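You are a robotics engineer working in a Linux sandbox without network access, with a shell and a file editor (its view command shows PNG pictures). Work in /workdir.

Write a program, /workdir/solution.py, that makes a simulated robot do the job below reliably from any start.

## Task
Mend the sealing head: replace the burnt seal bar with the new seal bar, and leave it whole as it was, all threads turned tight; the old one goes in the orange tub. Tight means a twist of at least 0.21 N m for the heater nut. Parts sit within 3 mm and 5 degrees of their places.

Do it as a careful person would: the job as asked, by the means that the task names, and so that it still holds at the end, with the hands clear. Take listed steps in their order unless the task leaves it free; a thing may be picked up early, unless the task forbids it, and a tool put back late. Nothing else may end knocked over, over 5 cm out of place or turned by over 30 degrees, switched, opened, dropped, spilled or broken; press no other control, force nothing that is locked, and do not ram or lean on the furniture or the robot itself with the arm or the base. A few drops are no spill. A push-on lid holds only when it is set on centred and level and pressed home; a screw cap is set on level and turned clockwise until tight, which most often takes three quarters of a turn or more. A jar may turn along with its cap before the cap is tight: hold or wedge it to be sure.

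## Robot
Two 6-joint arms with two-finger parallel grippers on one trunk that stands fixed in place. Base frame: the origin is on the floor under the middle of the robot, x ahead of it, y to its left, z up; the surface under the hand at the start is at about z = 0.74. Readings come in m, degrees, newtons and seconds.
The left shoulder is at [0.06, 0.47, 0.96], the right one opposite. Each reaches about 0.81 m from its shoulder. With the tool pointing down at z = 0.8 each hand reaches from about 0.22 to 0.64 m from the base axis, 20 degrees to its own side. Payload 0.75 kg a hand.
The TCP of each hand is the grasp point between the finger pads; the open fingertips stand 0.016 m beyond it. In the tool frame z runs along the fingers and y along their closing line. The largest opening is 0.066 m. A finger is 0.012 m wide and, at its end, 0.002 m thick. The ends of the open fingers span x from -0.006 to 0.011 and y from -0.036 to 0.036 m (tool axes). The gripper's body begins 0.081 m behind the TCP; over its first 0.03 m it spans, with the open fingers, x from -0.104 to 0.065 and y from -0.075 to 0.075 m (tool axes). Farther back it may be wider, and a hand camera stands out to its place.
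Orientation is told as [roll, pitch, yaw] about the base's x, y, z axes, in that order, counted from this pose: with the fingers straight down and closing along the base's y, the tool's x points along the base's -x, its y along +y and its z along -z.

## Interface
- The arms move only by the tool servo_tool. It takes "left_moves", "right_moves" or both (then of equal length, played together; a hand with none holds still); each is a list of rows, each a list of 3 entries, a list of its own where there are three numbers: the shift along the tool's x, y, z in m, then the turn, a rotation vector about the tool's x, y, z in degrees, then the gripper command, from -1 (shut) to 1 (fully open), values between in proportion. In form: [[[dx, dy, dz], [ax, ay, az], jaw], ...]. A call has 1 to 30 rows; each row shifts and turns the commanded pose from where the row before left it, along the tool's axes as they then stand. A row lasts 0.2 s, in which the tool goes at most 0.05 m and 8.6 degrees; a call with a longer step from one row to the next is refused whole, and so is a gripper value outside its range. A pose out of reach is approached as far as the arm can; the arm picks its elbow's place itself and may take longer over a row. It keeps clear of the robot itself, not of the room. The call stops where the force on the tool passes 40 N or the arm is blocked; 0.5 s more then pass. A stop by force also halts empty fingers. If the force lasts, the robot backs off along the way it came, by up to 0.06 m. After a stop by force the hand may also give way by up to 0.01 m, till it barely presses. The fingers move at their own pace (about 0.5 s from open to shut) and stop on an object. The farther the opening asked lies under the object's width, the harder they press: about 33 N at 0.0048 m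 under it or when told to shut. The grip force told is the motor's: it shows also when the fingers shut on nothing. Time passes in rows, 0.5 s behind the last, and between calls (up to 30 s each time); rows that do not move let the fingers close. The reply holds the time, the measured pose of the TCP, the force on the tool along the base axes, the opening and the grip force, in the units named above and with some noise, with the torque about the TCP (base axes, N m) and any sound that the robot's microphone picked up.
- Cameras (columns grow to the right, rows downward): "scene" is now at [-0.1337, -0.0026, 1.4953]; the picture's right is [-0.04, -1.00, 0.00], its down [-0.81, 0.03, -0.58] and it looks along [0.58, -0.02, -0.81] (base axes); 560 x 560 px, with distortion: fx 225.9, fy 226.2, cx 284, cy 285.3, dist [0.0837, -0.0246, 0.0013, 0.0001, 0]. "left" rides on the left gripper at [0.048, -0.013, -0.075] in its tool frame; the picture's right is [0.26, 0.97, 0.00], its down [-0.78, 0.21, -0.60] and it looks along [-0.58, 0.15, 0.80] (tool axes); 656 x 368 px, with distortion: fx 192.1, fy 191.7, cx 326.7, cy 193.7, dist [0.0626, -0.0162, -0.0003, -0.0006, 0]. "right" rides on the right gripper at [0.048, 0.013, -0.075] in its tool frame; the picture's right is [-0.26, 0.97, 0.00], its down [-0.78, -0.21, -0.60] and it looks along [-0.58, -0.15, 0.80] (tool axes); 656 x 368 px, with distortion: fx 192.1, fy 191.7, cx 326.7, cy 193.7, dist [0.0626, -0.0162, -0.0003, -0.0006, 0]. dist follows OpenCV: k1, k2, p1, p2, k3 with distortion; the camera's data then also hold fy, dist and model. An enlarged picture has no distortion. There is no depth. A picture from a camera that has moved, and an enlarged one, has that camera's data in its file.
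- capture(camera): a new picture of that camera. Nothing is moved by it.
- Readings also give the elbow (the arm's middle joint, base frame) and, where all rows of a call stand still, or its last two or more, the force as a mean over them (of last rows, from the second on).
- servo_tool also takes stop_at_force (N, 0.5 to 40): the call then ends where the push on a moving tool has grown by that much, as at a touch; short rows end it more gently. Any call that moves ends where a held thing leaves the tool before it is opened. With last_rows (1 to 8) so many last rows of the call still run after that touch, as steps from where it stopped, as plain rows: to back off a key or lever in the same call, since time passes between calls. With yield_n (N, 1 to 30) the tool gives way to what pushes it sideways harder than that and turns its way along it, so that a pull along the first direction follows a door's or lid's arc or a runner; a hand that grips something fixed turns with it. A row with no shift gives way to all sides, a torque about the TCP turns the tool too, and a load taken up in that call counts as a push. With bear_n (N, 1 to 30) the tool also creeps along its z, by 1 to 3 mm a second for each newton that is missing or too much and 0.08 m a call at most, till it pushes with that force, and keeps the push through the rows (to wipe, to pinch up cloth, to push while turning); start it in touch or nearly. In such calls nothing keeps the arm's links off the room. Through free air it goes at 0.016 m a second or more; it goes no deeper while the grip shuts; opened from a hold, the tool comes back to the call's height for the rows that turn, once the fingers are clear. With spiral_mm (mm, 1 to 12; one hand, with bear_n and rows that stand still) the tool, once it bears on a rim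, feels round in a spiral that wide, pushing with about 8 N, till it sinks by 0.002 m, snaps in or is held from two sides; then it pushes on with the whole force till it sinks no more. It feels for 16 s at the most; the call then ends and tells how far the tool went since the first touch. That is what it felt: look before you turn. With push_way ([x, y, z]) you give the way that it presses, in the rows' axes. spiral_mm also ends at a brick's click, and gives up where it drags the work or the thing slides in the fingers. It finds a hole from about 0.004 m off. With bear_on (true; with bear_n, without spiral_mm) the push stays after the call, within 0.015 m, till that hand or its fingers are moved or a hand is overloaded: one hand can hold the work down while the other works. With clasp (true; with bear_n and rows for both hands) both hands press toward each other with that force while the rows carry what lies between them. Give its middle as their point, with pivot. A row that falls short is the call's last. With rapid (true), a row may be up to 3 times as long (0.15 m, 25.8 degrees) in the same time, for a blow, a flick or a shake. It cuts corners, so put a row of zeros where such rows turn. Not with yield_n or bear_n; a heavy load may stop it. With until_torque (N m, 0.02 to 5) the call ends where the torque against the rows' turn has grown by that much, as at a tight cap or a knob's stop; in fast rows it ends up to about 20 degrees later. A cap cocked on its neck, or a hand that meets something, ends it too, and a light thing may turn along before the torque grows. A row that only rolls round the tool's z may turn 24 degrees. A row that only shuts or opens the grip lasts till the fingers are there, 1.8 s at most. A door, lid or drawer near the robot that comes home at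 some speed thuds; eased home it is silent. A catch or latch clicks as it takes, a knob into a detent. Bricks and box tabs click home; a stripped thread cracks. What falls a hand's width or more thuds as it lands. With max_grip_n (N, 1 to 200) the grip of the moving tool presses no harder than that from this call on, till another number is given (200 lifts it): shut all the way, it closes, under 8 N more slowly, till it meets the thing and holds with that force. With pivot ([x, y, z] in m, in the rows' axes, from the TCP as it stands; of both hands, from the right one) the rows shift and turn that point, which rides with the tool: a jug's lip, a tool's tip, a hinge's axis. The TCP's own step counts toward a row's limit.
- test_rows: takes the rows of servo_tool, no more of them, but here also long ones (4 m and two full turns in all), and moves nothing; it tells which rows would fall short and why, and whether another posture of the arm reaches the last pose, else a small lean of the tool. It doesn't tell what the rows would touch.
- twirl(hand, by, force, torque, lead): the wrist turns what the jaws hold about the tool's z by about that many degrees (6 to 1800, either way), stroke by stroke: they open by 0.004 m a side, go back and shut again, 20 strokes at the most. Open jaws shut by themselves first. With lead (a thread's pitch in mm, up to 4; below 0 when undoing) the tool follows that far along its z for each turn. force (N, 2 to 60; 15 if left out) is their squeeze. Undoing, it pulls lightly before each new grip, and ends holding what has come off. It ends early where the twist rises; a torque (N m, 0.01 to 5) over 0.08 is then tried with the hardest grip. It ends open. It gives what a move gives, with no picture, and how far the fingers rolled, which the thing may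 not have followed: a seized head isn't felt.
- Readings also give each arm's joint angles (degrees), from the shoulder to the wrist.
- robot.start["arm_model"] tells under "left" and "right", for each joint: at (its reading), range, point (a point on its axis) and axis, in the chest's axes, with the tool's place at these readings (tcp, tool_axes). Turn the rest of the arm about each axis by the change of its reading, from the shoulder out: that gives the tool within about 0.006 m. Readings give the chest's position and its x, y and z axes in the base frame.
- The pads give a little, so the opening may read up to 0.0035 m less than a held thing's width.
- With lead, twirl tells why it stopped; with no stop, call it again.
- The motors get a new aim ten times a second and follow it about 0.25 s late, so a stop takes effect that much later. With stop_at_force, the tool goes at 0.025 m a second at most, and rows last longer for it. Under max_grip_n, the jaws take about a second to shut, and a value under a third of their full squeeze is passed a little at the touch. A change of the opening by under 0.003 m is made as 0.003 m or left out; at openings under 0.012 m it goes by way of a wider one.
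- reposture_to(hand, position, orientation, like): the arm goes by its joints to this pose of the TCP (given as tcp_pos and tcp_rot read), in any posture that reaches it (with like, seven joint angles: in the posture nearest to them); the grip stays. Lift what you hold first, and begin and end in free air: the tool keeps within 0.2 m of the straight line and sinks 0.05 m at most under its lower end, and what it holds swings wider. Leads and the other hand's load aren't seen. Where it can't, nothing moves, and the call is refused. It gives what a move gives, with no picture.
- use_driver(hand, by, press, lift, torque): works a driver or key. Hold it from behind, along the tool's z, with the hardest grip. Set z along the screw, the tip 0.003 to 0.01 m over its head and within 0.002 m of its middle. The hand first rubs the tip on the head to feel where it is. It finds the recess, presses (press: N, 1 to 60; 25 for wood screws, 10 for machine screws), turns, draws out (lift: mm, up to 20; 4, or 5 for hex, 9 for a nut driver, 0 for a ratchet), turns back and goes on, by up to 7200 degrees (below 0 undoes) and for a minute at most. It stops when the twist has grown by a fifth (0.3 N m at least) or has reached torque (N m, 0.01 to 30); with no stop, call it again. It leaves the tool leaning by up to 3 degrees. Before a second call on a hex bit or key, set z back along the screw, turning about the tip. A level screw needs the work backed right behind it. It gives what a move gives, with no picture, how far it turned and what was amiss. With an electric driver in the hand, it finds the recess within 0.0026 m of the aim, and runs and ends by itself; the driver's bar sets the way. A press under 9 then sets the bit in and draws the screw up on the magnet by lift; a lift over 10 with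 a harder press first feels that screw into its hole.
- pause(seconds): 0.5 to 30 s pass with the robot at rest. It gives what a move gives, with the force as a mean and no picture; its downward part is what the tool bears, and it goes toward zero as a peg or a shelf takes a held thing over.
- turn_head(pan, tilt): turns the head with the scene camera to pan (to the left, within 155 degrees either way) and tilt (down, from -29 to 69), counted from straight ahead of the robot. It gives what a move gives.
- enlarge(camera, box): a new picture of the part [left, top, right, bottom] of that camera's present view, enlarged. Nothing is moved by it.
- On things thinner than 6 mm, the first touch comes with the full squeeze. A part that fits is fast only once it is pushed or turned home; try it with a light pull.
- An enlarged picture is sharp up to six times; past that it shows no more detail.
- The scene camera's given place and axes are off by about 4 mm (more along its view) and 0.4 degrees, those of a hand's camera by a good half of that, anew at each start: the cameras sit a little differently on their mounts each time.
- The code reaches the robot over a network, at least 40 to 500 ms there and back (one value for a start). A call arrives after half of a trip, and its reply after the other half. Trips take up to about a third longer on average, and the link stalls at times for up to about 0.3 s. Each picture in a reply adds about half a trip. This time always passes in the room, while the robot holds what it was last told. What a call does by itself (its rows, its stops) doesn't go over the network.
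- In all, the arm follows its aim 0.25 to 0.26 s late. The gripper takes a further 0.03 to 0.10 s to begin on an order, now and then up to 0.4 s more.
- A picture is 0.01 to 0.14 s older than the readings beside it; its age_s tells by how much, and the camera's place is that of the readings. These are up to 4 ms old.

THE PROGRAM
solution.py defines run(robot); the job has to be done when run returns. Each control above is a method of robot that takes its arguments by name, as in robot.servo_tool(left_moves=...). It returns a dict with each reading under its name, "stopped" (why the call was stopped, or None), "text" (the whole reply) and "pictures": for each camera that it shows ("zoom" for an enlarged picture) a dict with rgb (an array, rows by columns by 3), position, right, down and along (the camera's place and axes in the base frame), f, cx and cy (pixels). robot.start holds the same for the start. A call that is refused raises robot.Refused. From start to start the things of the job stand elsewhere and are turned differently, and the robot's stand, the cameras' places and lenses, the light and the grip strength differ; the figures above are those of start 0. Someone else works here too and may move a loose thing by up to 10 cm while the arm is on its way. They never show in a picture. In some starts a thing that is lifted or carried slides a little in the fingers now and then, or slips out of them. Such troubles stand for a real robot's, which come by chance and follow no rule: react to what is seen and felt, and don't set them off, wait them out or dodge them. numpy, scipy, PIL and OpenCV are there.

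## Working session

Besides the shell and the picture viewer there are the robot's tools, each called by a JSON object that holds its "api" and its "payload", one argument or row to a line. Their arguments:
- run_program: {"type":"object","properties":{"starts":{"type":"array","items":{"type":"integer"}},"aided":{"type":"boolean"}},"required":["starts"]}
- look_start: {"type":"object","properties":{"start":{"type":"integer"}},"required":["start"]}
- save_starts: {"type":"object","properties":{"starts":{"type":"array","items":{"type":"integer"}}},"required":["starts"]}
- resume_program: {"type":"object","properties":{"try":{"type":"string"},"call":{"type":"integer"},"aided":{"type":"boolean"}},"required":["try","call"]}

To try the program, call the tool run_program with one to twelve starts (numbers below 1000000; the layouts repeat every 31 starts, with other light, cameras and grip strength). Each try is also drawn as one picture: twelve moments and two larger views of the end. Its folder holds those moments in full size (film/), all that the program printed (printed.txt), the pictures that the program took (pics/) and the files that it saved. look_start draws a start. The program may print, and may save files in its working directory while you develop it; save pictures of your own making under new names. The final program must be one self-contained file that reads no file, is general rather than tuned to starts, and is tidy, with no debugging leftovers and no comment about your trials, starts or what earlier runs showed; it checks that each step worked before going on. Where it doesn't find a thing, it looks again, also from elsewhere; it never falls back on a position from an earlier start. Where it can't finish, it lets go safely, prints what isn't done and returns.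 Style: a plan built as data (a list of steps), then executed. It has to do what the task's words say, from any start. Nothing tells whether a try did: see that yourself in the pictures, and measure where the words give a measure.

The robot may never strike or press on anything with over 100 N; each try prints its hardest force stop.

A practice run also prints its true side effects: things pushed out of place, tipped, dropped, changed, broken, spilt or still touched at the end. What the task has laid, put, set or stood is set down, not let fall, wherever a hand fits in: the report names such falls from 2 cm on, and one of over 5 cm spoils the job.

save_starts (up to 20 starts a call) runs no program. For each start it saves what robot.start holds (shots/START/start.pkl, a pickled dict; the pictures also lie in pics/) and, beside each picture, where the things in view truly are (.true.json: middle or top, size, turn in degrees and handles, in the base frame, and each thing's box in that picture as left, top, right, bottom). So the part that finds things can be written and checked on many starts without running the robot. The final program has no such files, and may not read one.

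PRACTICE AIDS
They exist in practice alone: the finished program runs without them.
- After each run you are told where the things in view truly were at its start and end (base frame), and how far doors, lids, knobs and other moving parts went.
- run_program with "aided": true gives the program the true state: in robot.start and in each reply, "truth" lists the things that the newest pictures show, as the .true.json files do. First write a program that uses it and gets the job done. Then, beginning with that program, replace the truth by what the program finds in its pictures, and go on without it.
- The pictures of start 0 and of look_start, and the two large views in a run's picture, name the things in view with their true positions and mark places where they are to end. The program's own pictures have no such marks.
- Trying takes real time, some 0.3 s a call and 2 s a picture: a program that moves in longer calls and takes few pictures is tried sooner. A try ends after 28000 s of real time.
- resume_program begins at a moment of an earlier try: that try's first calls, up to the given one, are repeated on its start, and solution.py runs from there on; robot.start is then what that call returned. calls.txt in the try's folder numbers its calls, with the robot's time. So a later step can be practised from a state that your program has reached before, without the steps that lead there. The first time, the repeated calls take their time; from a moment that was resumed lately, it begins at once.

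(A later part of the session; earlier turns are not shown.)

```bash
cd /workdir; cat src/f_*.py src/g_*.py
```

```text
# ---------------------------------------------------------------- looking

WORKPLACE = np.array([0.36, 0.0])
WIDE, NARROW = 0.17, 0.05


def grip_on(T, height, yaw=0.0):
    return T @ level(0, 0, height, yaw) @ pose(R=DOWN)


class Job:
    """The robot and what it knows of the table."""

    def __init__(self, robot):
        self.robot, self.reading = robot, robot.start
        self.arms = {side: Arm(self, side) for side in ("left", "right")}
        self.lens = View(robot.start["pictures"]["scene"])
        self.things = make_things()
        self.head, self.tub = self.things["head"], self.things["tub"]
        self.chart, self.charted, self.clutter, self.home = None, False, False, None

    def call(self, name, **arguments):
        reply = getattr(self.robot, name)(**arguments)
        if "left_tcp_pos" in reply:
            self.reading = reply
        return reply

    def enlarge(self, camera, lens, points, margin):
        uv = lens.pixels(apply(inv(lens.pose), points))
        lo = np.clip(uv.min(0) - margin, 0, lens.size - 30)
        hi = np.clip(uv.max(0) + margin, lo + 30, lens.size)
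        reply = self.call("enlarge", camera=camera, box=[int(k) for k in (*lo, *hi)])
        return View(reply["pictures"]["zoom"])

    def solids(self, thing, doubtful=None):
        """A thing's shape; for the head, with the parts that are in it now, of which a doubtful one only hides."""
        if thing is not self.head:
            return thing.solids
        parts = [solid for part in self.things.values() if part.fitted for solid in placed(
            part.solids, raised(pose(part.seat), part.rise), seen=not part.close_fit and part is not doubtful)]
        return CARRIER + parts + ([] if self.things["heater block"].fitted else POCKET)

    def corners(self, thing):
        return apply(thing.pose, corners_of(self.solids(thing)))

    def seat(self, part):
        return self.head.pose @ pose(part.seat)

    def holder(self, part):
        return next((arm for arm in self.arms.values() if arm.load is part), None)

    def nearest_arm(self, *poses):
        return min(self.arms.values(), key=lambda arm: max(map(arm.distance, poses)))

    def stand_back(self, arm):
        """Take the hand to its own side, out of the scene camera's view and the other arm's way."""
        rest = grip_on(level(0.28, 0.44 * np.sign(arm.chain.shoulder[1]), TABLE), 0.21)
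        T = arm.pose()
        if norm(T[:2, 3] - rest[:2, 3]) > 0.04 or T[2, 3] < rest[2, 3] - 0.04:
            if T[2, 3] < TABLE + 0.12:
                arm.move(backed(T, TABLE + 0.13 - T[2, 3]), 0.015)
            arm.move(rest, 0.045)

    def make_way_for(self, arm):
        for other in self.arms.values():
            if other is not arm:
                self.stand_back(other)

    def survey(self):
        """Map the table, unless nothing has been moved since the last map."""
        if self.charted:
            return
        for arm in self.arms.values():
            self.stand_back(arm)
        self.chart = Survey([self.enlarge("scene", self.lens, box(0.29, (y - 0.2, y + 0.2), (TABLE, TABLE + 0.05))
                                          + [0.46, 0, 0], 4) for y in Survey.STRIPS])
        self.locate(self.head)
        self.locate(self.tub)
        self.charted = True

    def covered(self, things):
        return np.any([self.chart.cover(self.corners(thing)) for thing in things] + [self.chart.top < 0], 0)

    def locate(self, thing):
        """Find a thing in the map. What a hand has measured stays, unless the thing has moved."""
        others = [other for other in self.things.values() if other is not thing and other.pose is not None]
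        found = self.chart.find(thing, self.solids(thing), self.covered(others) | self.clutter & thing.alone)
        T, rating = best([(thing.pose, thing.rating)] + [(thing.pose, rating + 0.15) if thing.lies_at(T) else (T, rating)
                                                         for T, rating in found])
        if T is None:
            raise Trouble(f"the {thing.name} is not to be seen")
        if T is not thing.pose:
            thing.pose, thing.lean = T, None

    def picture(self, arm, T, solids, spread):
        """A hand camera's view of the solids at T, and these solids with what the hand hides of them."""
        view = arm.view(apply(T, corners_of([s for s in solids if s.channel])), 8 + 190 * spread)
        hand = fingers(arm.width()) + (placed(arm.load.solids, arm.held) if arm.load else [])
        return view, solids + placed(hand, inv(T) @ arm.pose())

    def look(self, arm, T, solids, slack, spread, twists=(0,)):
        """Measure a thing with a hand camera: its pose and the share of its outline that shows there."""
        view, solids = self.picture(arm, T, solids, spread)
        return search(view, T, solids, slack, spread, twists)

    def look_at(self, arm, thing, spread):
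        """Measure a thing that lies loose, perhaps tilted on the edge of the board."""
        wide, start = spread > NARROW, thing.pose if thing.lean is None else thing.pose @ thing.lean
        slack = [0.02, 0.02, 0.01, 6 * DEG, 6 * DEG, 15 * DEG] if wide else [0.005] * 3 + [6 * DEG] * 3
        view, solids = self.picture(arm, start, thing.solids, spread)
        T, score = search(view, start, solids, slack, spread, thing.twists(10 * wide))
        if score < 0.55 and wide:
            for tip in np.array([(0, 0, 0), (22, 0, 0), (-22, 0, 0), (0, 12, 0), (0, -12, 0)]) * DEG:
                start = thing.pose @ pose(R=turn(tip))
                T, score = best([(T, score), search(view, start, solids, slack, spread, thing.twists(40))])
        if score < 0.35:
            raise Trouble(f"the {thing.name} is not where it was")
        thing.pose = level(*apply(T, [0, 0, 0.01]) - [0, 0, 0.01], yaw_of(T))
        thing.lean = inv(thing.pose) @ T

    def look_at_head(self, arm, spread, doubtful=None):
        """Measure the head. As it stands level on the table, it also shows the errors of the arm's readings."""
        old, tight = self.head.pose, arm.sighted
        view, solids = self.picture(arm, old, self.solids(self.head, doubtful), spread)
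        T, score = search(view, old, solids, [0.02, 0.02, 0.006, 2 * DEG, 2 * DEG, 10 * DEG], spread, SMALL_TWISTS)
        if score < 0.5 or not tight:
            other, better = search(view, old, solids, [0.03, 0.03, 0.015, 6 * DEG, 6 * DEG, 15 * DEG], WIDE,
                                   np.arange(-8, 9, 4) * DEG)
            if better > score + 0.1 * tight - 0.05:
                T, score, tight = other, better, False
        if score < 0.35:
            raise Trouble("the head is not where it was")
        seen, q, before = inv(arm.pose()) @ T, arm.joints(), arm.offsets
        give = np.array([0.05, 0.05, 0.5] if tight else [0.008, 0.008, 0.03])

        def head(x):
            return level(*(old[:2, 3] + x[6:8]), TABLE, yaw_of(old) + x[8])

        def misses(x):
            return np.r_[gap(arm.chain.fk(q + x[:6]) @ seen, head(x)) / ([3e-4] * 3 + [0.004] * 3),
                         (x[:6] - before) / ((0.5 if tight else 2.5) * DEG), x[:6] / (3 * DEG), x[6:] / give]

        x = least_squares(misses, np.r_[before, 0, 0, 0]).x
        arm.offsets, arm.sighted, self.head.pose = x[:6], True, head(x)

    def look_at_seat(self, arm, part):
        """Measure how a part sits in the head: its pose against its seat."""
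        self.look_at_head(arm, WIDE, part)
        seat, spread = raised(self.seat(part), part.rise), 0.08
        slack = [0.001, 0.001, 0.008, DEG, DEG, DEG] if part.thread else [0.002, 0.002, 0.003] + [4 * DEG] * 3
        T, score = self.look(arm, seat, part.solids, slack, spread)
        if score < 0.35:
            raise Trouble(f"the {part.name} does not show in its place")
        return inv(self.seat(part)) @ T

    def look_at_load(self, arm):
        """Measure how the held part sits between the fingers."""
        tool, solids = arm.pose(), placed(arm.load.solids, arm.held, seen=True)
        view = arm.view(apply(tool, corners_of(solids)), 22)
        solids += fingers(arm.width())
        slack = [0.006, 0.002, 0.006, 0.4 * DEG, (4 if arm.load.thread else 8) * DEG, 0.4 * DEG]
        T, score = search(view, tool, solids, slack, 0.08)
        for pitch in np.array([10, -10, 20, -20]) * DEG:
            if score < 0.55:
                T, score = best([(T, score), search(view, tool @ pose(R=turn([0, pitch, 0])), solids, slack, 0.08)])
        if score < 0.35:
            raise Trouble(f"the {arm.load.name} does not show in the hand")
        arm.held = inv(tool) @ T @ arm.held


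# ---------------------------------------------------------------- handling

LONGEST = 0.583          # the arm's span, shoulder to wrist, at which it still works well
LOW, CARRYING = 0.045, 0.095     # a part's underside at these heights clears the tub, and the head
CLEARANCE = 0.0096       # of the open fingers around a part, both sides together
STROKE, PITCH = 330 * DEG, 0.00125
RUN_DOWN = 1950 * DEG    # from the top of its thread, a nut surely turns this far before it bears
SNUG, FIRM, TIGHT = 0.15, 0.25, 0.34     # N m, as read with the wrist's own friction


def grasp_for(arm, poses, height, yaws=(0, np.pi), longest=LONGEST):
    """The tool's pose on a thing that is to be held at all these poses: upright, or leaning to reach."""
    def cost(option):
        yaw, pitch, roll = option
        G = grip_on(np.eye(4), height, yaw) @ pose(R=turn([roll, pitch, 0]))
        short = max(arm.chain.span(T @ G) for T in poses) - longest
        return 40 * max(0, short) + abs(pitch) + 3 * abs(roll) + 0.3 * abs(np.sin(yaw)), G

    def handiness(option):
        return option[0] + 0.05 * sum(arm.chain.posture(T @ option[1])[5] ** 2 for T in poses)

    leans = [(pitch * DEG, roll * DEG) for pitch in range(-36, 37, 3) for roll in (0, -8, 8)]
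    return min((min((cost((yaw, *lean)) for lean in leans), key=lambda option: option[0]) for yaw in yaws),
               key=handiness)[1]


def close_in(arm, target, look, distances=(0.085, 0.03)):
    """Go to the pose that `target` gives, looking from each of two distances on the way."""
    for distance, spread in zip(distances, (WIDE, NARROW)):
        arm.move(backed(target(), distance))
        look(spread)
    arm.move(backed(target(), 0.021), 0.01)
    arm.settle(backed(target(), 0.021), 0.002, 0.004)
    arm.move(target(), 0.008)
    if (inv(arm.pose()) @ target())[2, 3] > 0.007:
        raise Trouble("the fingers have met something")
    arm.settle(target(), 0.001)


def close_in_on_seat(job, arm, part, G):
    job.make_way_for(arm)
    arm.opening = part.width + CLEARANCE
    close_in(arm, lambda: raised(job.seat(part), part.rise) @ G, lambda spread: job.look_at_head(arm, spread),
             (0.15 - part.seat[2] - part.grip, max(0.03, 0.1 - part.seat[2] - part.grip)))


def check_width(arm, width, name, margin=0.003):
    if abs(arm.width() - width) > margin:
        raise Trouble(f"the {name} is not between the fingers")


def take_hold(arm, part, G, T):
    """Shut the fingers on the part that lies at T, with the grasp G."""
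    width = 2 * part.length if abs(G[0, 1]) > 0.7 and not part.thread else part.width
    slip = (inv(arm.pose()) @ T @ G)[:3, 3] * [1, 0, 1]
    across = G[:3, :3].T @ np.round(G[:3, 1])
    arm.grip(0)
    check_width(arm, width, part.name, 0.003 if part.fitted else 0.012)
    arm.held = pose(slip, turn(np.cross(across, [0, 1, 0]))) @ inv(G)


def rise_to(arm, height):
    """Raise the held part straight up to this height over the table."""
    for _ in range(2):
        rest = TABLE + height - arm.carried()[2, 3]
        if rest > 0.006:
            arm.move(raised(arm.pose(), rest), 0.005)


def lift(job, arm, part):
    """Raise the gripped part till it is free, and see how it sits in the hand."""
    height = CARRYING if part.fitted else LOW
    arm.load, arm.gauge, part.fitted, part.pose = part, arm.width(), False, None
    rise_to(arm, height)
    check_width(arm, arm.gauge, part.name, 0.012)
    arm.gauge = arm.width()
    job.look_at_load(arm)


def pick_from_table(job, arm, part):
    yaws = np.arange(0, 360, 15 if part.thread else 90 if part.length < 0.032 else 180) * DEG
    G = grasp_for(arm, [part.pose], part.grip, yaws)
    job.make_way_for(arm)
    arm.opening = 0.066 if abs(G[0, 1]) > 0.7 and not part.thread else part.width + 0.02
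    close_in(arm, lambda: part.pose @ G, lambda spread: job.look_at(arm, part, spread))
    take_hold(arm, part, G, part.pose)
    lift(job, arm, part)


def pick_from_head(job, arm, part):
    """Take a part out of the head, if a light pull shows it to be free."""
    G = grasp_for(arm, [job.seat(part)], part.grip)
    close_in_on_seat(job, arm, part, G)
    take_hold(arm, part, G, raised(job.seat(part), part.rise))
    start = arm.pose()
    arm.move(raised(start, 0.016), 0.004, free=False)
    if arm.pose()[2, 3] < start[2, 3] + 0.006:
        part.rise /= 2
        raise Trouble(f"the {part.name} is stuck in the head")
    part.rise = 0.0
    lift(job, arm, part)


def handiest(arm, T):
    """Among the turns of T that look alike for the held part, the one that twists the wrist least."""
    poses = [T @ level(0, 0, 0, yaw) for yaw in np.arange(arm.load.repeats) * 2 * np.pi / arm.load.repeats]
    return min(poses, key=lambda T: abs(arm.chain.posture(T @ inv(arm.held))[5]) + 20 * max(
        0, arm.chain.span(T @ inv(arm.held)) - LONGEST))


def free_spot(job, arm, part):
    """A pose on open ground, well within the arm's reach and near the workplace."""
    chart, options = job.chart, []
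    points = chart.points[::3, ::3]
    reach, distance = norm(points[..., :2] - arm.chain.shoulder[:2]), norm(points[..., :2] - WORKPLACE)
    excess = np.maximum(0, [reach - 0.46, 0.3 - reach, points[..., 0] - 0.47, 0.2 - distance]).sum(0)
    for yaw in np.arange(0, 180, 30) * DEG:
        end = part.length * np.array([np.cos(yaw), np.sin(yaw), 0])
        room = np.min([chart.read(chart.room, points + k * end) for k in (-1, 0, 1)], 0)
        cost = distance + 4 * excess + 12 * np.maximum(0, 0.05 - room)
        x, y, _ = points[np.unravel_index(cost.argmin(), cost.shape)]
        on_board = not chart.green[tuple(chart.cells([x, y]).round().astype(int)[::-1])]
        T = handiest(arm, level(x, y, TABLE + 0.008 * on_board, yaw))
        options.append((cost.min() + 0.01 * abs(arm.chain.posture(T @ inv(arm.held))[5]), T))
    return min(options, key=lambda option: option[0])[1]


def check_load(arm):
    check_width(arm, arm.gauge, arm.load.name)


def carry_over(job, arm, T):
    """Bring the held part over T, high enough to pass the head if that is in the way."""
    way = np.linspace(arm.carried()[:2, 3], T[:2, 3], 20)
    rise_to(arm, CARRYING if norm(way - job.head.pose[:2, 3]).min() < 0.17 else LOW)
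    arm.move(at_height(T, max(arm.carried()[2, 3], T[2, 3] + 0.03)) @ inv(arm.held), 0.025)
    check_load(arm)


def release(arm):
    arm.relax()
    arm.grip(min(0.066, arm.width() + CLEARANCE))
    arm.load = None


def set_down(job, arm, T):
    """Stand the held part at T, and see that it stays there."""
    part, job.charted = arm.load, False
    carry_over(job, arm, T)
    with suppress(Trouble):
        job.look_at_load(arm)
    arm.move(raised(T, -0.004) @ inv(arm.held), 0.012, free=False)
    check_load(arm)
    T = arm.carried()
    release(arm)
    part.pose, part.lean = level(*T[:3, 3], yaw_of(T)), None
    arm.move(backed(arm.pose(), 0.035), 0.01)
    job.look_at(arm, part, WIDE)


def sits_square(arm):
    """Whether the held part is fit to be put into the head."""
    return (tilt_of(arm.held) < 6 * DEG and abs(arm.held[0, 3]) < 0.005
            and abs(arm.held[2, 3] - arm.load.grip) < 0.0065 and abs(arm.gauge - arm.load.width) < 0.003)


def way_in(job, arm):
    """The turn of the held part in its seat.

    A nut tips easily about the fingers' closing line. That line is laid along the arm, the way
    that the hand is pushed when it meets something.
    """
    part, seat = arm.load, job.seat(arm.load)
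    if not part.thread:
        return inv(seat) @ handiest(arm, seat)

    def cost(twist):
        tool = seat @ twist @ inv(arm.held)
        return abs(np.cos(arm.chain.posture(tool)[5])) - tool[:2, 0] @ (seat - job.head.pose)[:2, 3]

    return min((level(0, 0, 0, yaw) for yaw in np.arange(0, 360, 10) * DEG), key=cost)


def vantage(arm, tool):
    """A pose beside this one, from which the camera sees past the held part to what lies under the tool."""
    return min((tool @ pose((0.025, side * 0.6 * arm.load.length, 0)) for side in (-1, 1)), key=arm.chain.span)


def insert(job, arm):
    """Lower the held part into its place in the head, and let it go once it is seen to be there."""
    part, twist = arm.load, way_in(job, arm)

    def tool(height, aside=(0, 0)):
        return job.seat(part) @ twist @ pose((*aside, height)) @ inv(arm.held)

    def height(along=0.0):
        return apply(arm.carried(), [along, 0, 0])[2] - job.seat(part)[2, 3]

    def home():
        if part.close_fit:
            return max(height(-part.length), height(part.length)) < 0.0017
        return height() < part.thread + 0.0035

    def look():
        check_load(arm)
        job.look_at_load(arm)
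        job.look_at_head(arm, NARROW)

    carry_over(job, arm, vantage(arm, tool(0)) @ arm.held)
    job.look_at_head(arm, WIDE)
    for aside in 0.001 * np.array([(0, 0), (0, 0), (1, 0), (-1, 0), (0, 1), (0, -1)]):
        arm.move(tool(part.entry + 0.008), 0.01)
        look()
        if not sits_square(arm):
            break
        arm.settle(tool(part.entry + 0.005, aside), 0.0005)
        arm.move(tool(part.entry - 0.007, aside), 0.003, free=False)
        if part.close_fit and height() < part.entry - 0.003:
            arm.wiggle()
        elif height() < part.entry - 0.0035:
            arm.move(tool(part.thread - 0.003), 0.004, free=False)
        arm.relax()
        look()
        if home():
            release(arm)
            part.fitted, part.rise, job.charted = True, part.thread, False
            return arm.move(backed(arm.pose(), 0.03), 0.008)
        arm.move(raised(arm.pose(), part.entry + 0.006 - height()), 0.004)
    raise Trouble(f"the {part.name} does not go in")


def centre_on(job, arm, nut):
    """Bring the open fingers round a nut on its stud, so that it lies on the wrist's axis."""
    sits = job.look_at_seat(arm, nut)
    nut.rise = np.clip((nut.rise + sits[2, 3]) / 2, 0, nut.thread)
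    x, y, _ = apply(job.seat(nut), sits[:3, 3])
    target = grip_on(level(x, y, job.seat(nut)[2, 3]), turning_height(nut), yaw_of(arm.pose()) + np.pi)
    arm.settle(target, 0.0008, 0.0015, 3)
    arm.relax()


def turning_height(nut):
    """The grasp point's height over the seat, at which the fingertips clear the block's top plate."""
    return 0.0245 + 0.6 * nut.rise


def wind_back(job, arm, nut, to):
    arm.relax()
    arm.roll(to, nut.width + CLEARANCE, until_torque=0.3)
    centre_on(job, arm, nut)


def reach_for(job, nut):
    """Bring the nearer hand round a nut on its stud; return that arm."""
    arm = job.nearest_arm(job.seat(nut))
    close_in_on_seat(job, arm, nut, grasp_for(arm, [job.seat(nut)], turning_height(nut) - nut.rise))
    job.charted = False
    return arm


def spin(job, arm, nut, angle):
    """Turn a nut by strokes of the wrist: anticlockwise for an angle over 0, else only till it bears."""
    strokes = int(abs(angle) / STROKE) + 1
    half, lead = angle / strokes / 2, PITCH * angle / strokes / (2 * np.pi)
    for _ in range(strokes):
        wind_back(job, arm, nut, -half)
        free = arm.roll(half, 0, 0.002 - lead, **({"until_torque": SNUG} if angle < 0 else {}))
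        check_width(arm, nut.width, nut.name)
        nut.rise, nut.to_go = np.clip(nut.rise + lead, 0, nut.thread), nut.to_go + 2 * half
        if angle < 0 and not free:
            return


def twist(job, arm, nut, torque):
    """Turn a nut clockwise till it resists with this torque, or stays firm under slipping fingers.

    Return the angle that this took.
    """
    felt, angle = [0, 0, 0], 0
    for _ in range(4):
        wind_back(job, arm, nut, STROKE / 2)
        arm.grip(0)
        check_width(arm, nut.width, nut.name)
        end = angle + STROKE - 20 * DEG
        while angle < end:
            step = (20 if max(felt[-2:]) < 0.11 else 6) * DEG
            arm.play([((0, 0, 0), (0, 0, step))])
            felt.append(arm.get("wrist_torque")[2])
            angle += step
            if np.mean(felt[-3:]) > torque or np.count_nonzero(np.array(felt) > FIRM) > 12:
                return angle
    let_go_of(job, arm, nut)
    raise Setback(f"the {nut.name} does not get tight")


def let_go_of(job, arm, nut):
    """Open the fingers, see how high the nut stands on its stud, and draw the hand back."""
    release(arm)
    nut.rise = np.clip(job.look_at_seat(arm, nut)[2, 3], 0, nut.thread)
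    arm.move(backed(arm.pose(), 0.025), 0.008)


def drag_head(job, goal):
    """Slide the head over the table by its heater block, bearing part of its weight."""
    block = job.things["heater block"]
    arm = job.nearest_arm(job.head.pose, goal)
    G = grasp_for(arm, [job.seat(block), goal @ pose(block.seat)], block.grip + 0.002, longest=0.57)
    close_in_on_seat(job, arm, block, G)
    job.home, job.charted = job.head.pose if job.home is None else job.home, False
    arm.grip(0)
    check_width(arm, block.width, block.name)
    held, rest = inv(arm.pose()) @ job.head.pose, (goal - job.head.pose)[:2, 3]
    pull = 8 * rest / norm(rest)
    for _ in range(6):
        arm.move(goal @ inv(held), 0.008, free=False, force=(*pull, 8))
        T = arm.pose() @ held
        job.head.pose = level(*T[:2, 3], TABLE, yaw_of(T))
        check_width(arm, block.width, block.name)
        rest = (goal - T)[:2, 3]
        if norm(rest) < 0.006:
            break
        pull = pull + 450 * rest * min(1, 0.015 / norm(rest))
    release(arm)
    arm.move(backed(arm.pose(), 0.05), 0.01)
    job.look_at_head(arm, WIDE)
```

```bash
cd /workdir; cat src/h_*.py; cat dev/hook.py dev/mk.py dev/mkx.py dev/ed.py
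```

```text
# ---------------------------------------------------------------- steps

def measure_cameras(job):
    """The fingertips in each hand camera's picture show how that camera sits on its mount."""
    for arm in job.arms.values():
        job.stand_back(arm)
        tips = fingertips(arm.width())
        view = arm.view(apply(arm.pose(), np.vstack([solid.points[:4] for solid in tips])), 45)
        T, score = fit(view, arm.pose(), tips, [0.004] * 6, (30, 20, 12, 6, 3, 3))
        if score < 0.4:
            raise Trouble(f"the {arm.side} fingertips do not show")
        arm.mount_shift = inv(T) @ arm.pose() @ arm.mount_shift


def clear_workplace(job, bar):
    job.survey()
    job.locate(bar)
    if job.clutter is False:
        job.clutter = (job.chart.ground == 0) & ~job.covered([job.head, job.tub, bar])
    if norm(bar.pose[:2, 3] - WORKPLACE) < 0.16:
        lay_aside(job, fetch(job, bar))


def overreach(job, T):
    """By how much the head at T is too far for easy work.

    Each nut needs one arm upright over it, and the bar needs both; but the arm by the tub may lean.
    """
    nuts = [T @ pose((x, 0, 0)) for x in (-STUD_X, STUD_X)]
    ways = [job.nearest_arm(nut).distance(nut) for nut in nuts] + [job.arms["left"].distance(T)]
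    leaning = job.arms["right"].distance(T)
    return max(0, max(ways) - 0.552) + 0.4 * max(0, leaning - 0.552)


def draw_near(job):
    job.survey()
    start, chart = job.head.pose, job.chart
    if overreach(job, start) < 0.015:
        return
    clearance, inland = chart.clearance(job.corners(job.head)), chart.distances(chart.top)
    foot = apply(start, [[x, y, 0] for x in np.linspace(-0.085, 0.085, 9) for y in (-0.048, 0.048)])

    def cost(T):
        shift = T[:3, 3] - start[:3, 3]
        room = chart.read(clearance, foot + np.linspace(0.2, 1, 9)[:, None, None] * shift).min()
        edge = chart.read(inland, T[None, None, :3, 3]).min()
        return 0.08 * norm(shift) + overreach(job, T) + 3 * max(0, 0.015 - room) + 1.5 * max(0, 0.062 - edge)

    goal = min((level(*(WORKPLACE + [dx, dy]), TABLE, yaw_of(start)) for dx in np.arange(-0.06, 0.06, 0.005)
                for dy in np.arange(-0.05, 0.051, 0.005)), key=cost)
    drag_head(job, goal)
    if overreach(job, job.head.pose) > overreach(job, goal) + 0.02:
        raise Trouble("the head is not yet within reach")


def fetch(job, part, arm=None):
    """Get a part into a hand, from wherever it is now; return that arm."""
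    holder = job.holder(part)
    if holder:
        job.look_at_load(holder)
        return holder
    job.survey()
    if part.fitted:
        arm = arm or job.nearest_arm(job.seat(part))
        pick_from_head(job, arm, part)
    else:
        job.locate(part)
        arm = arm or job.nearest_arm(part.pose)
        pick_from_table(job, arm, part)
    return arm


def lay_aside(job, arm):
    set_down(job, arm, free_spot(job, arm, arm.load))


def undo(job, nut):
    if not nut.fitted or nut.rise > nut.thread - 0.002:
        return
    arm = reach_for(job, nut)
    spin(job, arm, nut, 2 * np.pi * ((nut.thread - nut.rise) / PITCH + 1.5))
    let_go_of(job, arm, nut)
    if nut.rise < nut.thread - 0.003:
        raise Trouble(f"the {nut.name} is still on its thread")
    nut.rise = nut.thread


def take_off(job, part):
    if part.thread:
        undo(job, part)
    if part.fitted or job.holder(part):
        roomy = job.nearest_arm(job.tub.pose)
        lay_aside(job, fetch(job, part, roomy if not part.thread and roomy.distance(job.head.pose) < 0.572 else None))
    else:
        job.survey()
        job.locate(part)


def scrap(job, part):
    job.survey()
    if part.pose is not None and np.all(np.abs((inv(job.tub.pose) @ part.pose)[:2, 3]) < (0.055, 0.04)):
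        return
    arm = fetch(job, part, job.nearest_arm(job.tub.pose) if part.fitted else None)
    carry_over(job, arm, handiest(arm, job.tub.pose))
    job.look_at(arm, job.tub, WIDE)
    set_down(job, arm, handiest(arm, at_height(job.tub.pose, TABLE + 0.003)))


def put_on(job, part):
    arm = fetch(job, part)
    for _ in range(2):
        if not sits_square(arm):
            lay_aside(job, arm)
            arm = fetch(job, part)
    insert(job, arm)
    sits = job.look_at_seat(arm, part)
    if norm(sits[:3, 3] - [0, 0, part.thread]) > 0.003 or norm(rotvec(sits)) > 4 * DEG:
        raise Trouble(f"the {part.name} sits askew")
    part.to_go = RUN_DOWN


def inspect(job, *parts):
    """From across the head, see that these parts sit level and right down in their places."""
    arm = job.nearest_arm(job.head.pose)
    job.make_way_for(arm)
    arm.opening = 0.066
    across = [grip_on(job.head.pose, 0.12, side * np.pi / 2) @ pose((0.02, 0, 0)) for side in (-1, 1)]
    arm.move(at_height(arm.pose(), max(arm.pose()[2, 3], TABLE + 0.12)))
    arm.move(min(across, key=arm.chain.span))
    for part in parts:
        sits = job.look_at_seat(arm, part)
        if sits[2, 3] > 0.003 or abs(rotvec(sits)[1]) > 2 * DEG:
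            raise Setback(f"the {part.name} does not sit right down")


def run_down(job, nut):
    """Screw a nut down to just over the block, which would rock on the bar under a single nut."""
    arm = reach_for(job, nut)
    spin(job, arm, nut, -nut.to_go)
    let_go_of(job, arm, nut)
    if nut.rise > nut.thread - 0.001:
        raise Setback(f"the {nut.name} does not take its thread")
    if nut.rise > 0.004:
        nut.to_go = 2 * np.pi * (nut.rise - 0.002) / PITCH
        raise Trouble(f"the {nut.name} has not come down")


def level_block(job, nut):
    """Turn a nut till the block rocks up against the other one, and back till it lies flat again."""
    arm = reach_for(job, nut)
    twist(job, arm, nut, SNUG)
    spin(job, arm, nut, 110 * DEG)
    let_go_of(job, arm, nut)


def tighten(job, nut):
    """Turn a nut tight; tell whether it was tight already."""
    arm = reach_for(job, nut)
    angle = twist(job, arm, nut, TIGHT)
    let_go_of(job, arm, nut)
    return angle < 45 * DEG


def try_nuts(job, *nuts):
    if not any(tighten(job, nut) for nut in 2 * nuts):
        raise Trouble("the nuts do not stay tight")


def push_back(job):
    job.survey()
    if job.home is not None:
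        drag_head(job, job.home)
        job.survey()
        if norm(job.head.pose[:2, 3] - job.home[:2, 3]) > 0.025:
            raise Trouble("the head is not yet at its place")


GET_READY = [
    ("measure the hand cameras", measure_cameras),
    ("clear the workplace", clear_workplace, "new bar"),
    ("draw the head between the arms", draw_near),
]
MEND = [
    ("undo the left nut", undo, "left nut"),
    ("take off the left nut", take_off, "left nut"),
    ("undo the right nut", undo, "right nut"),
    ("take off the right nut", take_off, "right nut"),
    ("lift off the heater block", take_off, "heater block"),
    ("put the burnt bar in the tub", scrap, "burnt bar"),
    ("lay in the new bar", put_on, "new bar"),
    ("set the heater block back", put_on, "heater block"),
    ("see that the block lies flat", inspect, "heater block"),
    ("set the right nut on its stud", put_on, "right nut"),
    ("run the right nut down", run_down, "right nut"),
    ("set the left nut on its stud", put_on, "left nut"),
    ("run the left nut down", run_down, "left nut"),
    ("level the heater block", level_block, "left nut"),
    ("tighten the right nut", tighten, "right nut"),
    ("tighten the left nut", tighten, "left nut"),
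    ("try both nuts once more", try_nuts, "right nut", "left nut"),
    ("see that all parts are home", inspect, "heater block", "right nut", "left nut"),
    ("push the head back to its place", push_back),
]
PLAN = GET_READY + MEND


# ---------------------------------------------------------------- running the plan

def recover(job):
    """After a trouble: note what has slipped out, set down or let go of all else, and get the hands clear."""
    job.charted = False
    for arm in job.arms.values():
        if arm.load and abs(arm.width() - arm.gauge) > 0.003:
            arm.load = None
        if arm.load:
            lay_aside(job, arm)
        elif arm.opening == 0:
            release(arm)
        job.stand_back(arm)


def attempt(job, action, *things):
    """Do a step, trying again after a trouble; tell whether it got done."""
    for count in range(7):
        try:
            if count:
                recover(job)
                job.survey()
            action(job, *things)
            return True
        except (Trouble, job.robot.Refused, ValueError, IndexError, cv2.error) as trouble:
            print(f"  trouble: {trouble}")
    return False


def run(robot):
    job, number, setbacks = Job(robot), 0, 0
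    while number < len(PLAN) and setbacks < 4:
        words, action, *names = PLAN[number]
        print(words)
        try:
            if not attempt(job, action, *[job.things[name] for name in names]):
                break
            number += 1
        except Setback as setback:
            print(f"  setback: {setback}")
            number, setbacks = len(GET_READY), setbacks + 1
    attempt(job, recover)
    left = [step[0] for step in PLAN[number:]]
    print("Not done: " + "; ".join(left) if left else "The sealing head is mended.")
"""dev harness: builds the solution from src/, logs calls, replays, draws fits"""
import time,glob,os,sys,pickle,json,numpy as np,cv2
np.set_printoptions(precision=2,suppress=True,linewidth=200)
def build(): return ''.join(open(f).read() for f in sorted(glob.glob('/workdir/src/[a-z]_*.py')))
class Tap:
    def __init__(s,robot,run=None,n=0):
        s.robot=robot;s.Refused=getattr(robot,'Refused',Exception);s.log=[];s.old=[];s.truth={};s.t0=time.time();s.cap=2600;s.views={}
        if run:
            d=sorted(glob.glob(f'/workdir/runs/{run}*'))[0];s.start,L=pickle.load(open(d+'/log.pkl','rb'));s.old=L[:n]
            s.out=sys.stdout
            if robot is not None: sys.stdout=open(os.devnull,'w')
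        else: s.start=robot.start
        s.note(s.start)
    def note(s,r):
        seen={}
        for t in r.get('truth',[]):
            if 'centre' in t: seen.setdefault(t['name'],[]).append(t)
        s.truth.update(seen)
    def live(s): return len(s.log)>=len(s.old)
    def __getattr__(s,name):
        def f(**kw):
            i=len(s.log)
            if i>s.cap or time.time()-s.t0>7000: raise SystemExit('harness limit')
            if i<len(s.old):
                e=s.old[i]
                if i==len(s.old)-1 or e[0]!=name: sys.stdout=s.out
                assert e[0]==name,(i,e[0],name);r=e[2]
                if isinstance(r,str): s.log.append(e);raise s.Refused(r)
            else:
                try: r=getattr(s.robot,name)(**kw)
                except s.Refused as x: s.log.append((name,kw,str(x)));print('REFUSED',name,x);raise
                if r.get('stopped'): print('  stop',i+1,r['stopped'])
                odd=[k+':'+str(v) for k,v in r.items() if not k.startswith(('left','right','chest','head','stopped','text','time_s','truth','pictures')) and 'times' not in k and 'stops' not in k]
                if odd: print('  sound',i+1,odd)
            s.log.append((name,kw,r));s.note(r);return r
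        return f
    def save(s): pickle.dump((s.start,s.log),open('log.pkl','wb'));pickle.dump(s.views,open('views.pkl','wb'))
def draw(g,view,T,solids,k=1.5):
    im=cv2.resize(view.rgb,None,fx=k,fy=k,interpolation=cv2.INTER_CUBIC)
    for s,P,uv,n,w in g['outline'](view,g['inv'](view.pose)@T,solids,6.):
        d,st=g['edges'](view.channel(s.channel),uv,n,3)
        for u,a,b in zip(uv,d,st):
            cv2.circle(im,(int((u[0]+.5)*k*16-8),int((u[1]+.5)*k*16-8)),18,(0,0,255) if b>.07 and abs(a)<1.5 else (255,0,255),-1,cv2.LINE_AA,4)
    return im
def watch(g,tap,pics=True):
    old=g['search']
    def search(view,T,solids,*a,**k):
        R,sc=old(view,T,solids,*a,**k);d=g['inv'](T)@R
        print('  fit',len(tap.log),'%.2f'%sc,d[:3,3]*1000,np.degrees(g['rotvec'](d)))
        if pics and tap.live(): cv2.imwrite('v%03d.jpg'%len(tap.log),draw(g,view,R,solids)[...,::-1])
        return R,sc
    g['search']=search
def show(tap,arm,tag='',T=None,g=None):
    r=arm.job.reading;h=arm.side
    e='' if T is None else 'err %s'%(g['gap'](arm.pose(),T)*np.r_[[1000]*3,[57.3]*3])
    print(tag,len(tap.log),'p',arm.pose()[:3,3]*1000,e,'q6',r[h+'_joint angles'][6],'F',r[h+'_contact_force'],'Tz',r[h+'_wrist_torque'][2],'w',r[h+'_grip_width'],r[h+'_grasp_force'])
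def tr(tap,*names):
    print('   true',[(n[:10],t['centre'],t['yaw'],t['tilt']) for n in names for t in tap.truth.get(n,[])])

NAMES={'head':'head carrier','tub':'orange tub','heater block':'heater block','burnt bar':'burnt seal bar','new bar':'new seal bar','left nut':'heater nut','right nut':'heater nut'}
def instrument(g,tap,pics=True):
    """verbose dev prints around the solution's own functions"""
    Job,Arm=g['Job'],g['Arm'];inv=g['inv'];K=np.r_[[1000]*3,[57.3]*3];st={}
    old=g['search']
    def search(view,T,solids,*a,**k):
        R,sc=old(view,T,solids,*a,**k)
        if sc>=st.get('sc',-1) or st.get('view') is not view: st.update(view=view,R=R,sc=sc,solids=solids,T=T)
        return R,sc
    g['search']=search
    def wrap(cls,name,after):
        f=getattr(cls,name)
        def w(self,*a,**k):
            try: return f(self,*a,**k)
            finally: after(self,*a,**k)
        setattr(cls,name,w)
    def fitline(tag):
        d=inv(st['T'])@st['R'];print('  %d %s %.2f'%(len(tap.log),tag,st['sc']),(d[:3,3]*1000).round(1),np.degrees(g['rotvec'](d)).round(1))
        tap.views[len(tap.log)]=dict(tag=tag,cam=st['view'].pose,size=st['view'].size,T=st['T'],R=st['R'],sc=st['sc'],solids=[(s.points,s.channel,s.weight,s.planes is not None) for s in st['solids']])
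        if pics and tap.live(): cv2.imwrite('v%03d.jpg'%len(tap.log),draw(g,st['view'],st['R'],st['solids'],1.2)[...,::-1])
    wrap(Job,'look_at',lambda j,a,t,s:fitline('see '+t.name))
    wrap(Job,'look_at_head',lambda j,a,s,d=None:fitline('see head'))
    wrap(Job,'look_at_seat',lambda j,a,t:(fitline('seat '+t.name+' rise %.1f'%(t.rise*1000)),t.thread and print('      in hand',((inv(a.pose())@st['R'])[:3,3]*1000).round(1))))
    def ld(j,a): fitline('load');print('      held',(a.held[:3,3]*1000).round(1),'tilt %.1f'%(g['tilt_of'](a.held)*57.3))
    wrap(Job,'look_at_load',ld)
    wrap(Job,'locate',lambda j,t:print('  %d locate'%len(tap.log),t.name,st.get('found'),None if t.pose is None else (t.pose[:3,3]*1000).round()))
    fd=g['Survey'].find
    def find(s,*a): r=fd(s,*a);st['found']=[round(float(x[1]),2) for x in r[:3]];return r
    g['Survey'].find=find
    def mv(tag):
        def f(a,T,*r,**k):
            print('  %d %s %s'%(len(tap.log),a.side[0],tag+('!' if k.get('free') is False else '')),(a.pose()[:3,3]*1000).round(),'e',(g['gap'](a.pose(),T)*K).round(1),'F',a.get('contact_force').round(),'w',a.width())
        return f
    tw=g['twist']
    def twist(job,arm,nut,torque):
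        n=len(tap.log)
        try: a=tw(job,arm,nut,torque);print('      twist angle %.0f'%(a*57.3));return a
        finally: print('      felt',' '.join('%d'%round(100*r[arm.side+'_wrist_torque'][2]) for nm,kw,r in tap.log[n:] if nm=='servo_tool' and len(kw[arm.side+'_moves'])==1 and kw[arm.side+'_moves'][0][2]==-1 and kw[arm.side+'_moves'][0][1][2]>0),'| grip',arm.get('grasp_force'),[r['sound'] for nm,kw,r in tap.log[n:] if not isinstance(r,str) and r.get('sound')])
    g['twist']=twist
    wrap(Arm,'wiggle',lambda a,*r,**k:print('  %d wiggle'%len(tap.log),(a.pose()[:3,3]*1000).round(1),'F',a.get('contact_force').round()));wrap(Arm,'anchor',lambda a:print('  %d anchor'%len(tap.log),a.side,a.anchored));wrap(Arm,'move',mv('mv'));wrap(Arm,'settle',mv('st'))
    wrap(Arm,'roll',lambda a,to,op,*r,**k:op==0 and print('  %d %s roll'%(len(tap.log),a.side[0]),(a.pose()[:3,3]*1000).round(1),'q6 %.0f'%(a.joints()[5]*57.3),'F',a.get('contact_force').round(),'Tz',a.get('wrist_torque')[2],'w',a.width(),a.job.reading.get('sound','')))
ARM=['command','anchored','opening','offsets','lags','mount','mount_shift','sighted','held','gauge'];THING=['rise','fitted','pose','to_go','lean']
def snapshot(job):
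    import copy
    return copy.deepcopy(dict(arms={k:({n:getattr(a,n) for n in ARM},a.load and a.load.name) for k,a in job.arms.items()},
        things={k:{n:v for n,v in vars(t).items() if n in THING or n in('tight','spot')} for k,t in job.things.items()},
        job={n:v for n,v in vars(job).items() if n not in('robot','arms','lens','things','head','tub','chart','charted')}))
def restore(job,S):
    for k,(d,load) in S['arms'].items(): vars(job.arms[k]).update(d);job.arms[k].load=load and job.things[load]
    for k,d in S['things'].items(): vars(job.things[k]).update(d)
    vars(job).update(S['job'])
def main(g,robot,run=None,step=0,last=99,pics=True):
    tap=Tap(robot);C={};plan=list(g['PLAN'])
    if run:
        d=sorted(glob.glob(f'/workdir/runs/{run}*'))[0];C={k:v for k,v in pickle.load(open(d+'/ck.pkl','rb')).items() if k<=step}
        tap.start,L=pickle.load(open(d+'/log.pkl','rb'));tap.log=[(a,b,c if isinstance(c,str) else {k:v for k,v in c.items() if k!='pictures'}) for a,b,c in L[:C[step][0]]]
        init=g['Job'].__init__
        def i2(s,r): init(s,r);restore(s,C[step][1])
        g['Job'].__init__=i2
        plan[step]=(plan[step][0],lambda job,*a,f=plan[step][1]:(job.chart or not any(x.load for x in job.arms.values()) and job.survey(),f(job,*a)),*plan[step][2:])
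    begun=[]
    def tagged(k,action):
        first=[1]
        def f(job,*a):
            if k<step and not begun: return
            begun.append(1)
            if k>last: raise SystemExit
            if first: first.pop();C[k]=(len(tap.log),snapshot(job));print(' [step %d call %d t %s]'%(k,len(tap.log),job.reading['time_s']))
            try: action(job,*a)
            except (ValueError,IndexError,cv2.error):
                import traceback;print('EXC',traceback.format_exc()[-140:].replace('\n',' '));print(traceback.format_exc());raise
            if k==last: C[k+1]=(len(tap.log),snapshot(job));print(' [step %d call %d]'%(k+1,len(tap.log)))
        return f
    g['PLAN'][:]=[(w,tagged(k,a),*n) for k,(w,a,*n) in enumerate(plan)]
    instrument(g,tap,pics)
    import io,traceback
    class Tee:
        def __init__(s): s.f=open('trace.txt','w');s.o=sys.stdout;s.buf=''
        def write(s,t):
            s.f.write(t);s.buf+=t
            while '\n' in s.buf:
                l,s.buf=s.buf.split('\n',1)
                if l.startswith(('  trouble','  setback','Not done','The seal','REFUSED','  stop','EXC','  sound')): s.o.write('%s [%d:%d]\n'%(l[:150],max(C) if C else 0,len(tap.log)))
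        def flush(s): s.f.flush()
    sys.stdout=tee=Tee()
    try: g['run0'](tap)
    except SystemExit as x: print('  stop harness',x) if x.args else 0
    except Exception: print('EXC',traceback.format_exc()[-140:].replace('\n',' '));print(traceback.format_exc())
    finally: sys.stdout=tee.o;tee.f.close();tap.save();pickle.dump(C,open('ck.pkl','wb'));print('calls',len(tap.log),'real %.0f'%(time.time()-tap.t0))
import sys,glob,pickle,os,time
sys.path.insert(0,'/workdir/dev')
from hook import build
a=sys.argv[1:]+[None]*3
run=None if a[0] in(None,'-') else a[0];step=int(a[1] or 0);last=int(a[2] or 99)
os.makedirs('/workdir/dev/builds',exist_ok=True);f='/workdir/dev/builds/b%d.py'%time.time();open(f,'w').write(build())
open('/workdir/solution.py','w').write("""import sys;sys.path.insert(0,'/workdir/dev')
from hook import *
exec(compile(open(%r).read(),%r,'exec'))
run0=run
def run(robot): main(globals(),robot,%r,%d,%d)
"""%(f,f,run,step,last))
if run:
    d=sorted(glob.glob(f'/workdir/runs/{run}*'))[0];print('resume',d.split('/')[-1],'call',pickle.load(open(d+'/ck.pkl','rb'))[step][0])
"""mkx.py RUN STEP LAST extra.py : like mk.py, with extra code run after the build"""
import sys,subprocess
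print(subprocess.run(['python3','/workdir/dev/mk.py']+sys.argv[1:4],capture_output=True,text=True).stdout,end='')
s=open('/workdir/solution.py').read()
open('/workdir/solution.py','w').write(s.replace('run0=run\n',open(sys.argv[4]).read()+'\nrun0=run\n'))
def sub(f,*pairs):
    p='/workdir/src/'+f;s=open(p).read()
    for a,b in pairs:
        assert s.count(a)==1,(f,a,s.count(a))
        s=s.replace(a,b)
    open(p,'w').write(s)
```

```bash
cd /workdir; cp -r src /tmp/src_036; cat dev/tb.py dev/mont.py dev/vw.py dev/seat.py; grep -n "step\|trouble\|setback" runs/036_start10/trace.txt | head -60; nproc; free -g
```

```text
"""trace with the truth of a thing: tb.py RUN a b name"""
import sys,glob,pickle,re
d=sorted(glob.glob(f'/workdir/runs/{sys.argv[1]}*'))[0];a,b=map(int,sys.argv[2:4]);names=sys.argv[4:]
s,L=pickle.load(open(d+'/log.pkl','rb'));n=0;last=None
for l in open(d+'/trace.txt'):
    m=re.match(r'  (\d+) ',l)
    if m: n=int(m.group(1))
    if a<=n<=b and 'locate head' not in l and 'locate tub' not in l:
        t=''
        if m and names and not isinstance(L[n-1][2],str):
            t=' '.join('%s y%d t%d'%([round(1000*c) for c in x['centre']],x['yaw'],x['tilt']) for x in L[n-1][2].get('truth',[]) if 'centre' in x and any(k in x['name'] for k in names))
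            t,last=('' if t==last else t),t or last
        print(re.sub(r'\s+',' ',l.rstrip())[:125],t and '|| '+t)
import sys
from PIL import Image,ImageDraw
def mont(files,out,cols=3,w=656,h=400,labels=None):
    rows=(len(files)+cols-1)//cols
    W=Image.new('RGB',(cols*w,rows*h))
    for i,f in enumerate(files):
        im=Image.open(f) if isinstance(f,str) else Image.fromarray(f)
        k=min(w/im.width,h/im.height);im=im.resize((int(im.width*k),int(im.height*k)),Image.LANCZOS)
        W.paste(im,((i%cols)*w,(i//cols)*h))
        lab=labels[i] if labels else (f.split('/')[-1] if isinstance(f,str) else str(i))
        ImageDraw.Draw(W).text(((i%cols)*w+3,(i//cols)*h+3),lab,fill=(255,255,0))
    W.save(out)
if __name__=='__main__':
    mont(sys.argv[5:],sys.argv[1],int(sys.argv[2]),int(sys.argv[3]),int(sys.argv[4]))
"""pictures of a run with the poses that the run used (from views.pkl)"""
import sys;sys.path.insert(0,'/workdir/dev')
from hook import *
exec(build())
me=sys.modules[__name__].__dict__
def load(run):
    d=sorted(glob.glob(f'/workdir/runs/{run}*'))[0];return pickle.load(open(d+'/log.pkl','rb'))[1],pickle.load(open(d+'/views.pkl','rb'))
def view_of(L,V,n,fin=None):
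    v=View(L[n-1][2]['pictures']['zoom']);e=V[n];v.pose=e['cam'];v.shrink(e['size'][0]/v.size[0] if fin is None else fin);return v
def pic(name,*items,k=3):
    ims=[draw(me,v,T,s,k)[...,::-1] for v,T,s in items]
    h=max(i.shape[0] for i in ims)
    cv2.imwrite(name,np.hstack([np.pad(i,((0,h-i.shape[0]),(0,4),(0,0))) for i in ims]))
from vw import *
cv2.setNumThreads(1)
th=make_things();P=[]
for run in sys.argv[1:]:
    L,V=load(run)
    for n in sorted(V):
        tag=V[n]['tag']
        if tag.startswith('seat') and 'nut' not in tag and n-1 in V and V[n-1]['tag']=='see head':
            name='new bar' if 'bar' in tag else 'heater block';part=th[name];e=V[n-1];v=view_of(L,V,n-1)
            tr=[t for t in L[n-1][2].get('truth',[])+L[n-2][2].get('truth',[]) if 'centre' in t]
            h=[t for t in tr if t['name']=='head carrier'][0];b=[t for t in tr if t['name']==NAMES[name]][0]
            d=turn([0,0,-h['yaw']*DEG])@(np.array(b['centre'])-h['centre'])*1000+[0,0,6 if 'bar' in name else -17]
            hand=[Solid(*s) for s in e['solids'][-2:]]
            for label,S in(('ex',CARRIER+placed(part.solids,pose(part.seat))+(POCKET if 'bar' in name else [])),):
                H,hs=search(v,e['T'],S+hand,[0.02,0.02,0.006,2*DEG,2*DEG,10*DEG],WIDE,SMALL_TWISTS)
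                seat=H@pose(part.seat);sol=part.solids+placed(hand,inv(seat)@e['T'])+placed(CARRIER+POCKET,inv(pose(part.seat)))
                for sl in([.003,.003,.003]+[4*DEG]*3,[.001,.001,.003]+[4*DEG]*3):
                    T,sc=search(v,seat,sol,sl,.05);M=inv(seat)@T
                    print(run,n,name[:6],'true',d.round(1),b['tilt'],'| hs %.2f sc %.2f'%(hs,sc),(apply(M,[0,0,.01])*1000-[0,0,10]).round(1),(rotvec(M)/DEG).round(1))
            P.append((v,T,sol))
pic('/tmp/m.png',*P[:3],k=1)
2: [step 0 call 0 t 0.0]
8: [step 1 call 6 t 6.7]
13: [step 2 call 9 t 6.7]
27: [step 3 call 29 t 47.4]
81: [step 4 call 107 t 161.4]
105: [step 5 call 132 t 198.4]
161: [step 6 call 211 t 316.9]
185: [step 7 call 237 t 357.8]
209: [step 8 call 263 t 395.0]
235: [step 9 call 293 t 440.7]
442: [step 10 call 517 t 717.0]
476: [step 11 call 555 t 767.7]
484: [step 12 call 561 t 778.4]
564:  trouble: the right nut does not go in
606: [step 13 call 696 t 934.8]
650: [step 14 call 760 t 1033.4]
695: [step 15 call 803 t 1086.9]
739: [step 16 call 864 t 1175.7]
764: [step 17 call 909 t 1224.2]
786: [step 18 call 949 t 1267.4]
808: [step 19 call 980 t 1302.7]
830: [step 20 call 1005 t 1330.9]
840:  trouble: the right nut does not show in its place
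855: [step 21 call 1025 t 1356.9]
2
               total        used        free      shared  buff/cache   available
Mem:               3           0           2           0           1           3
Swap:              0           0           0
```

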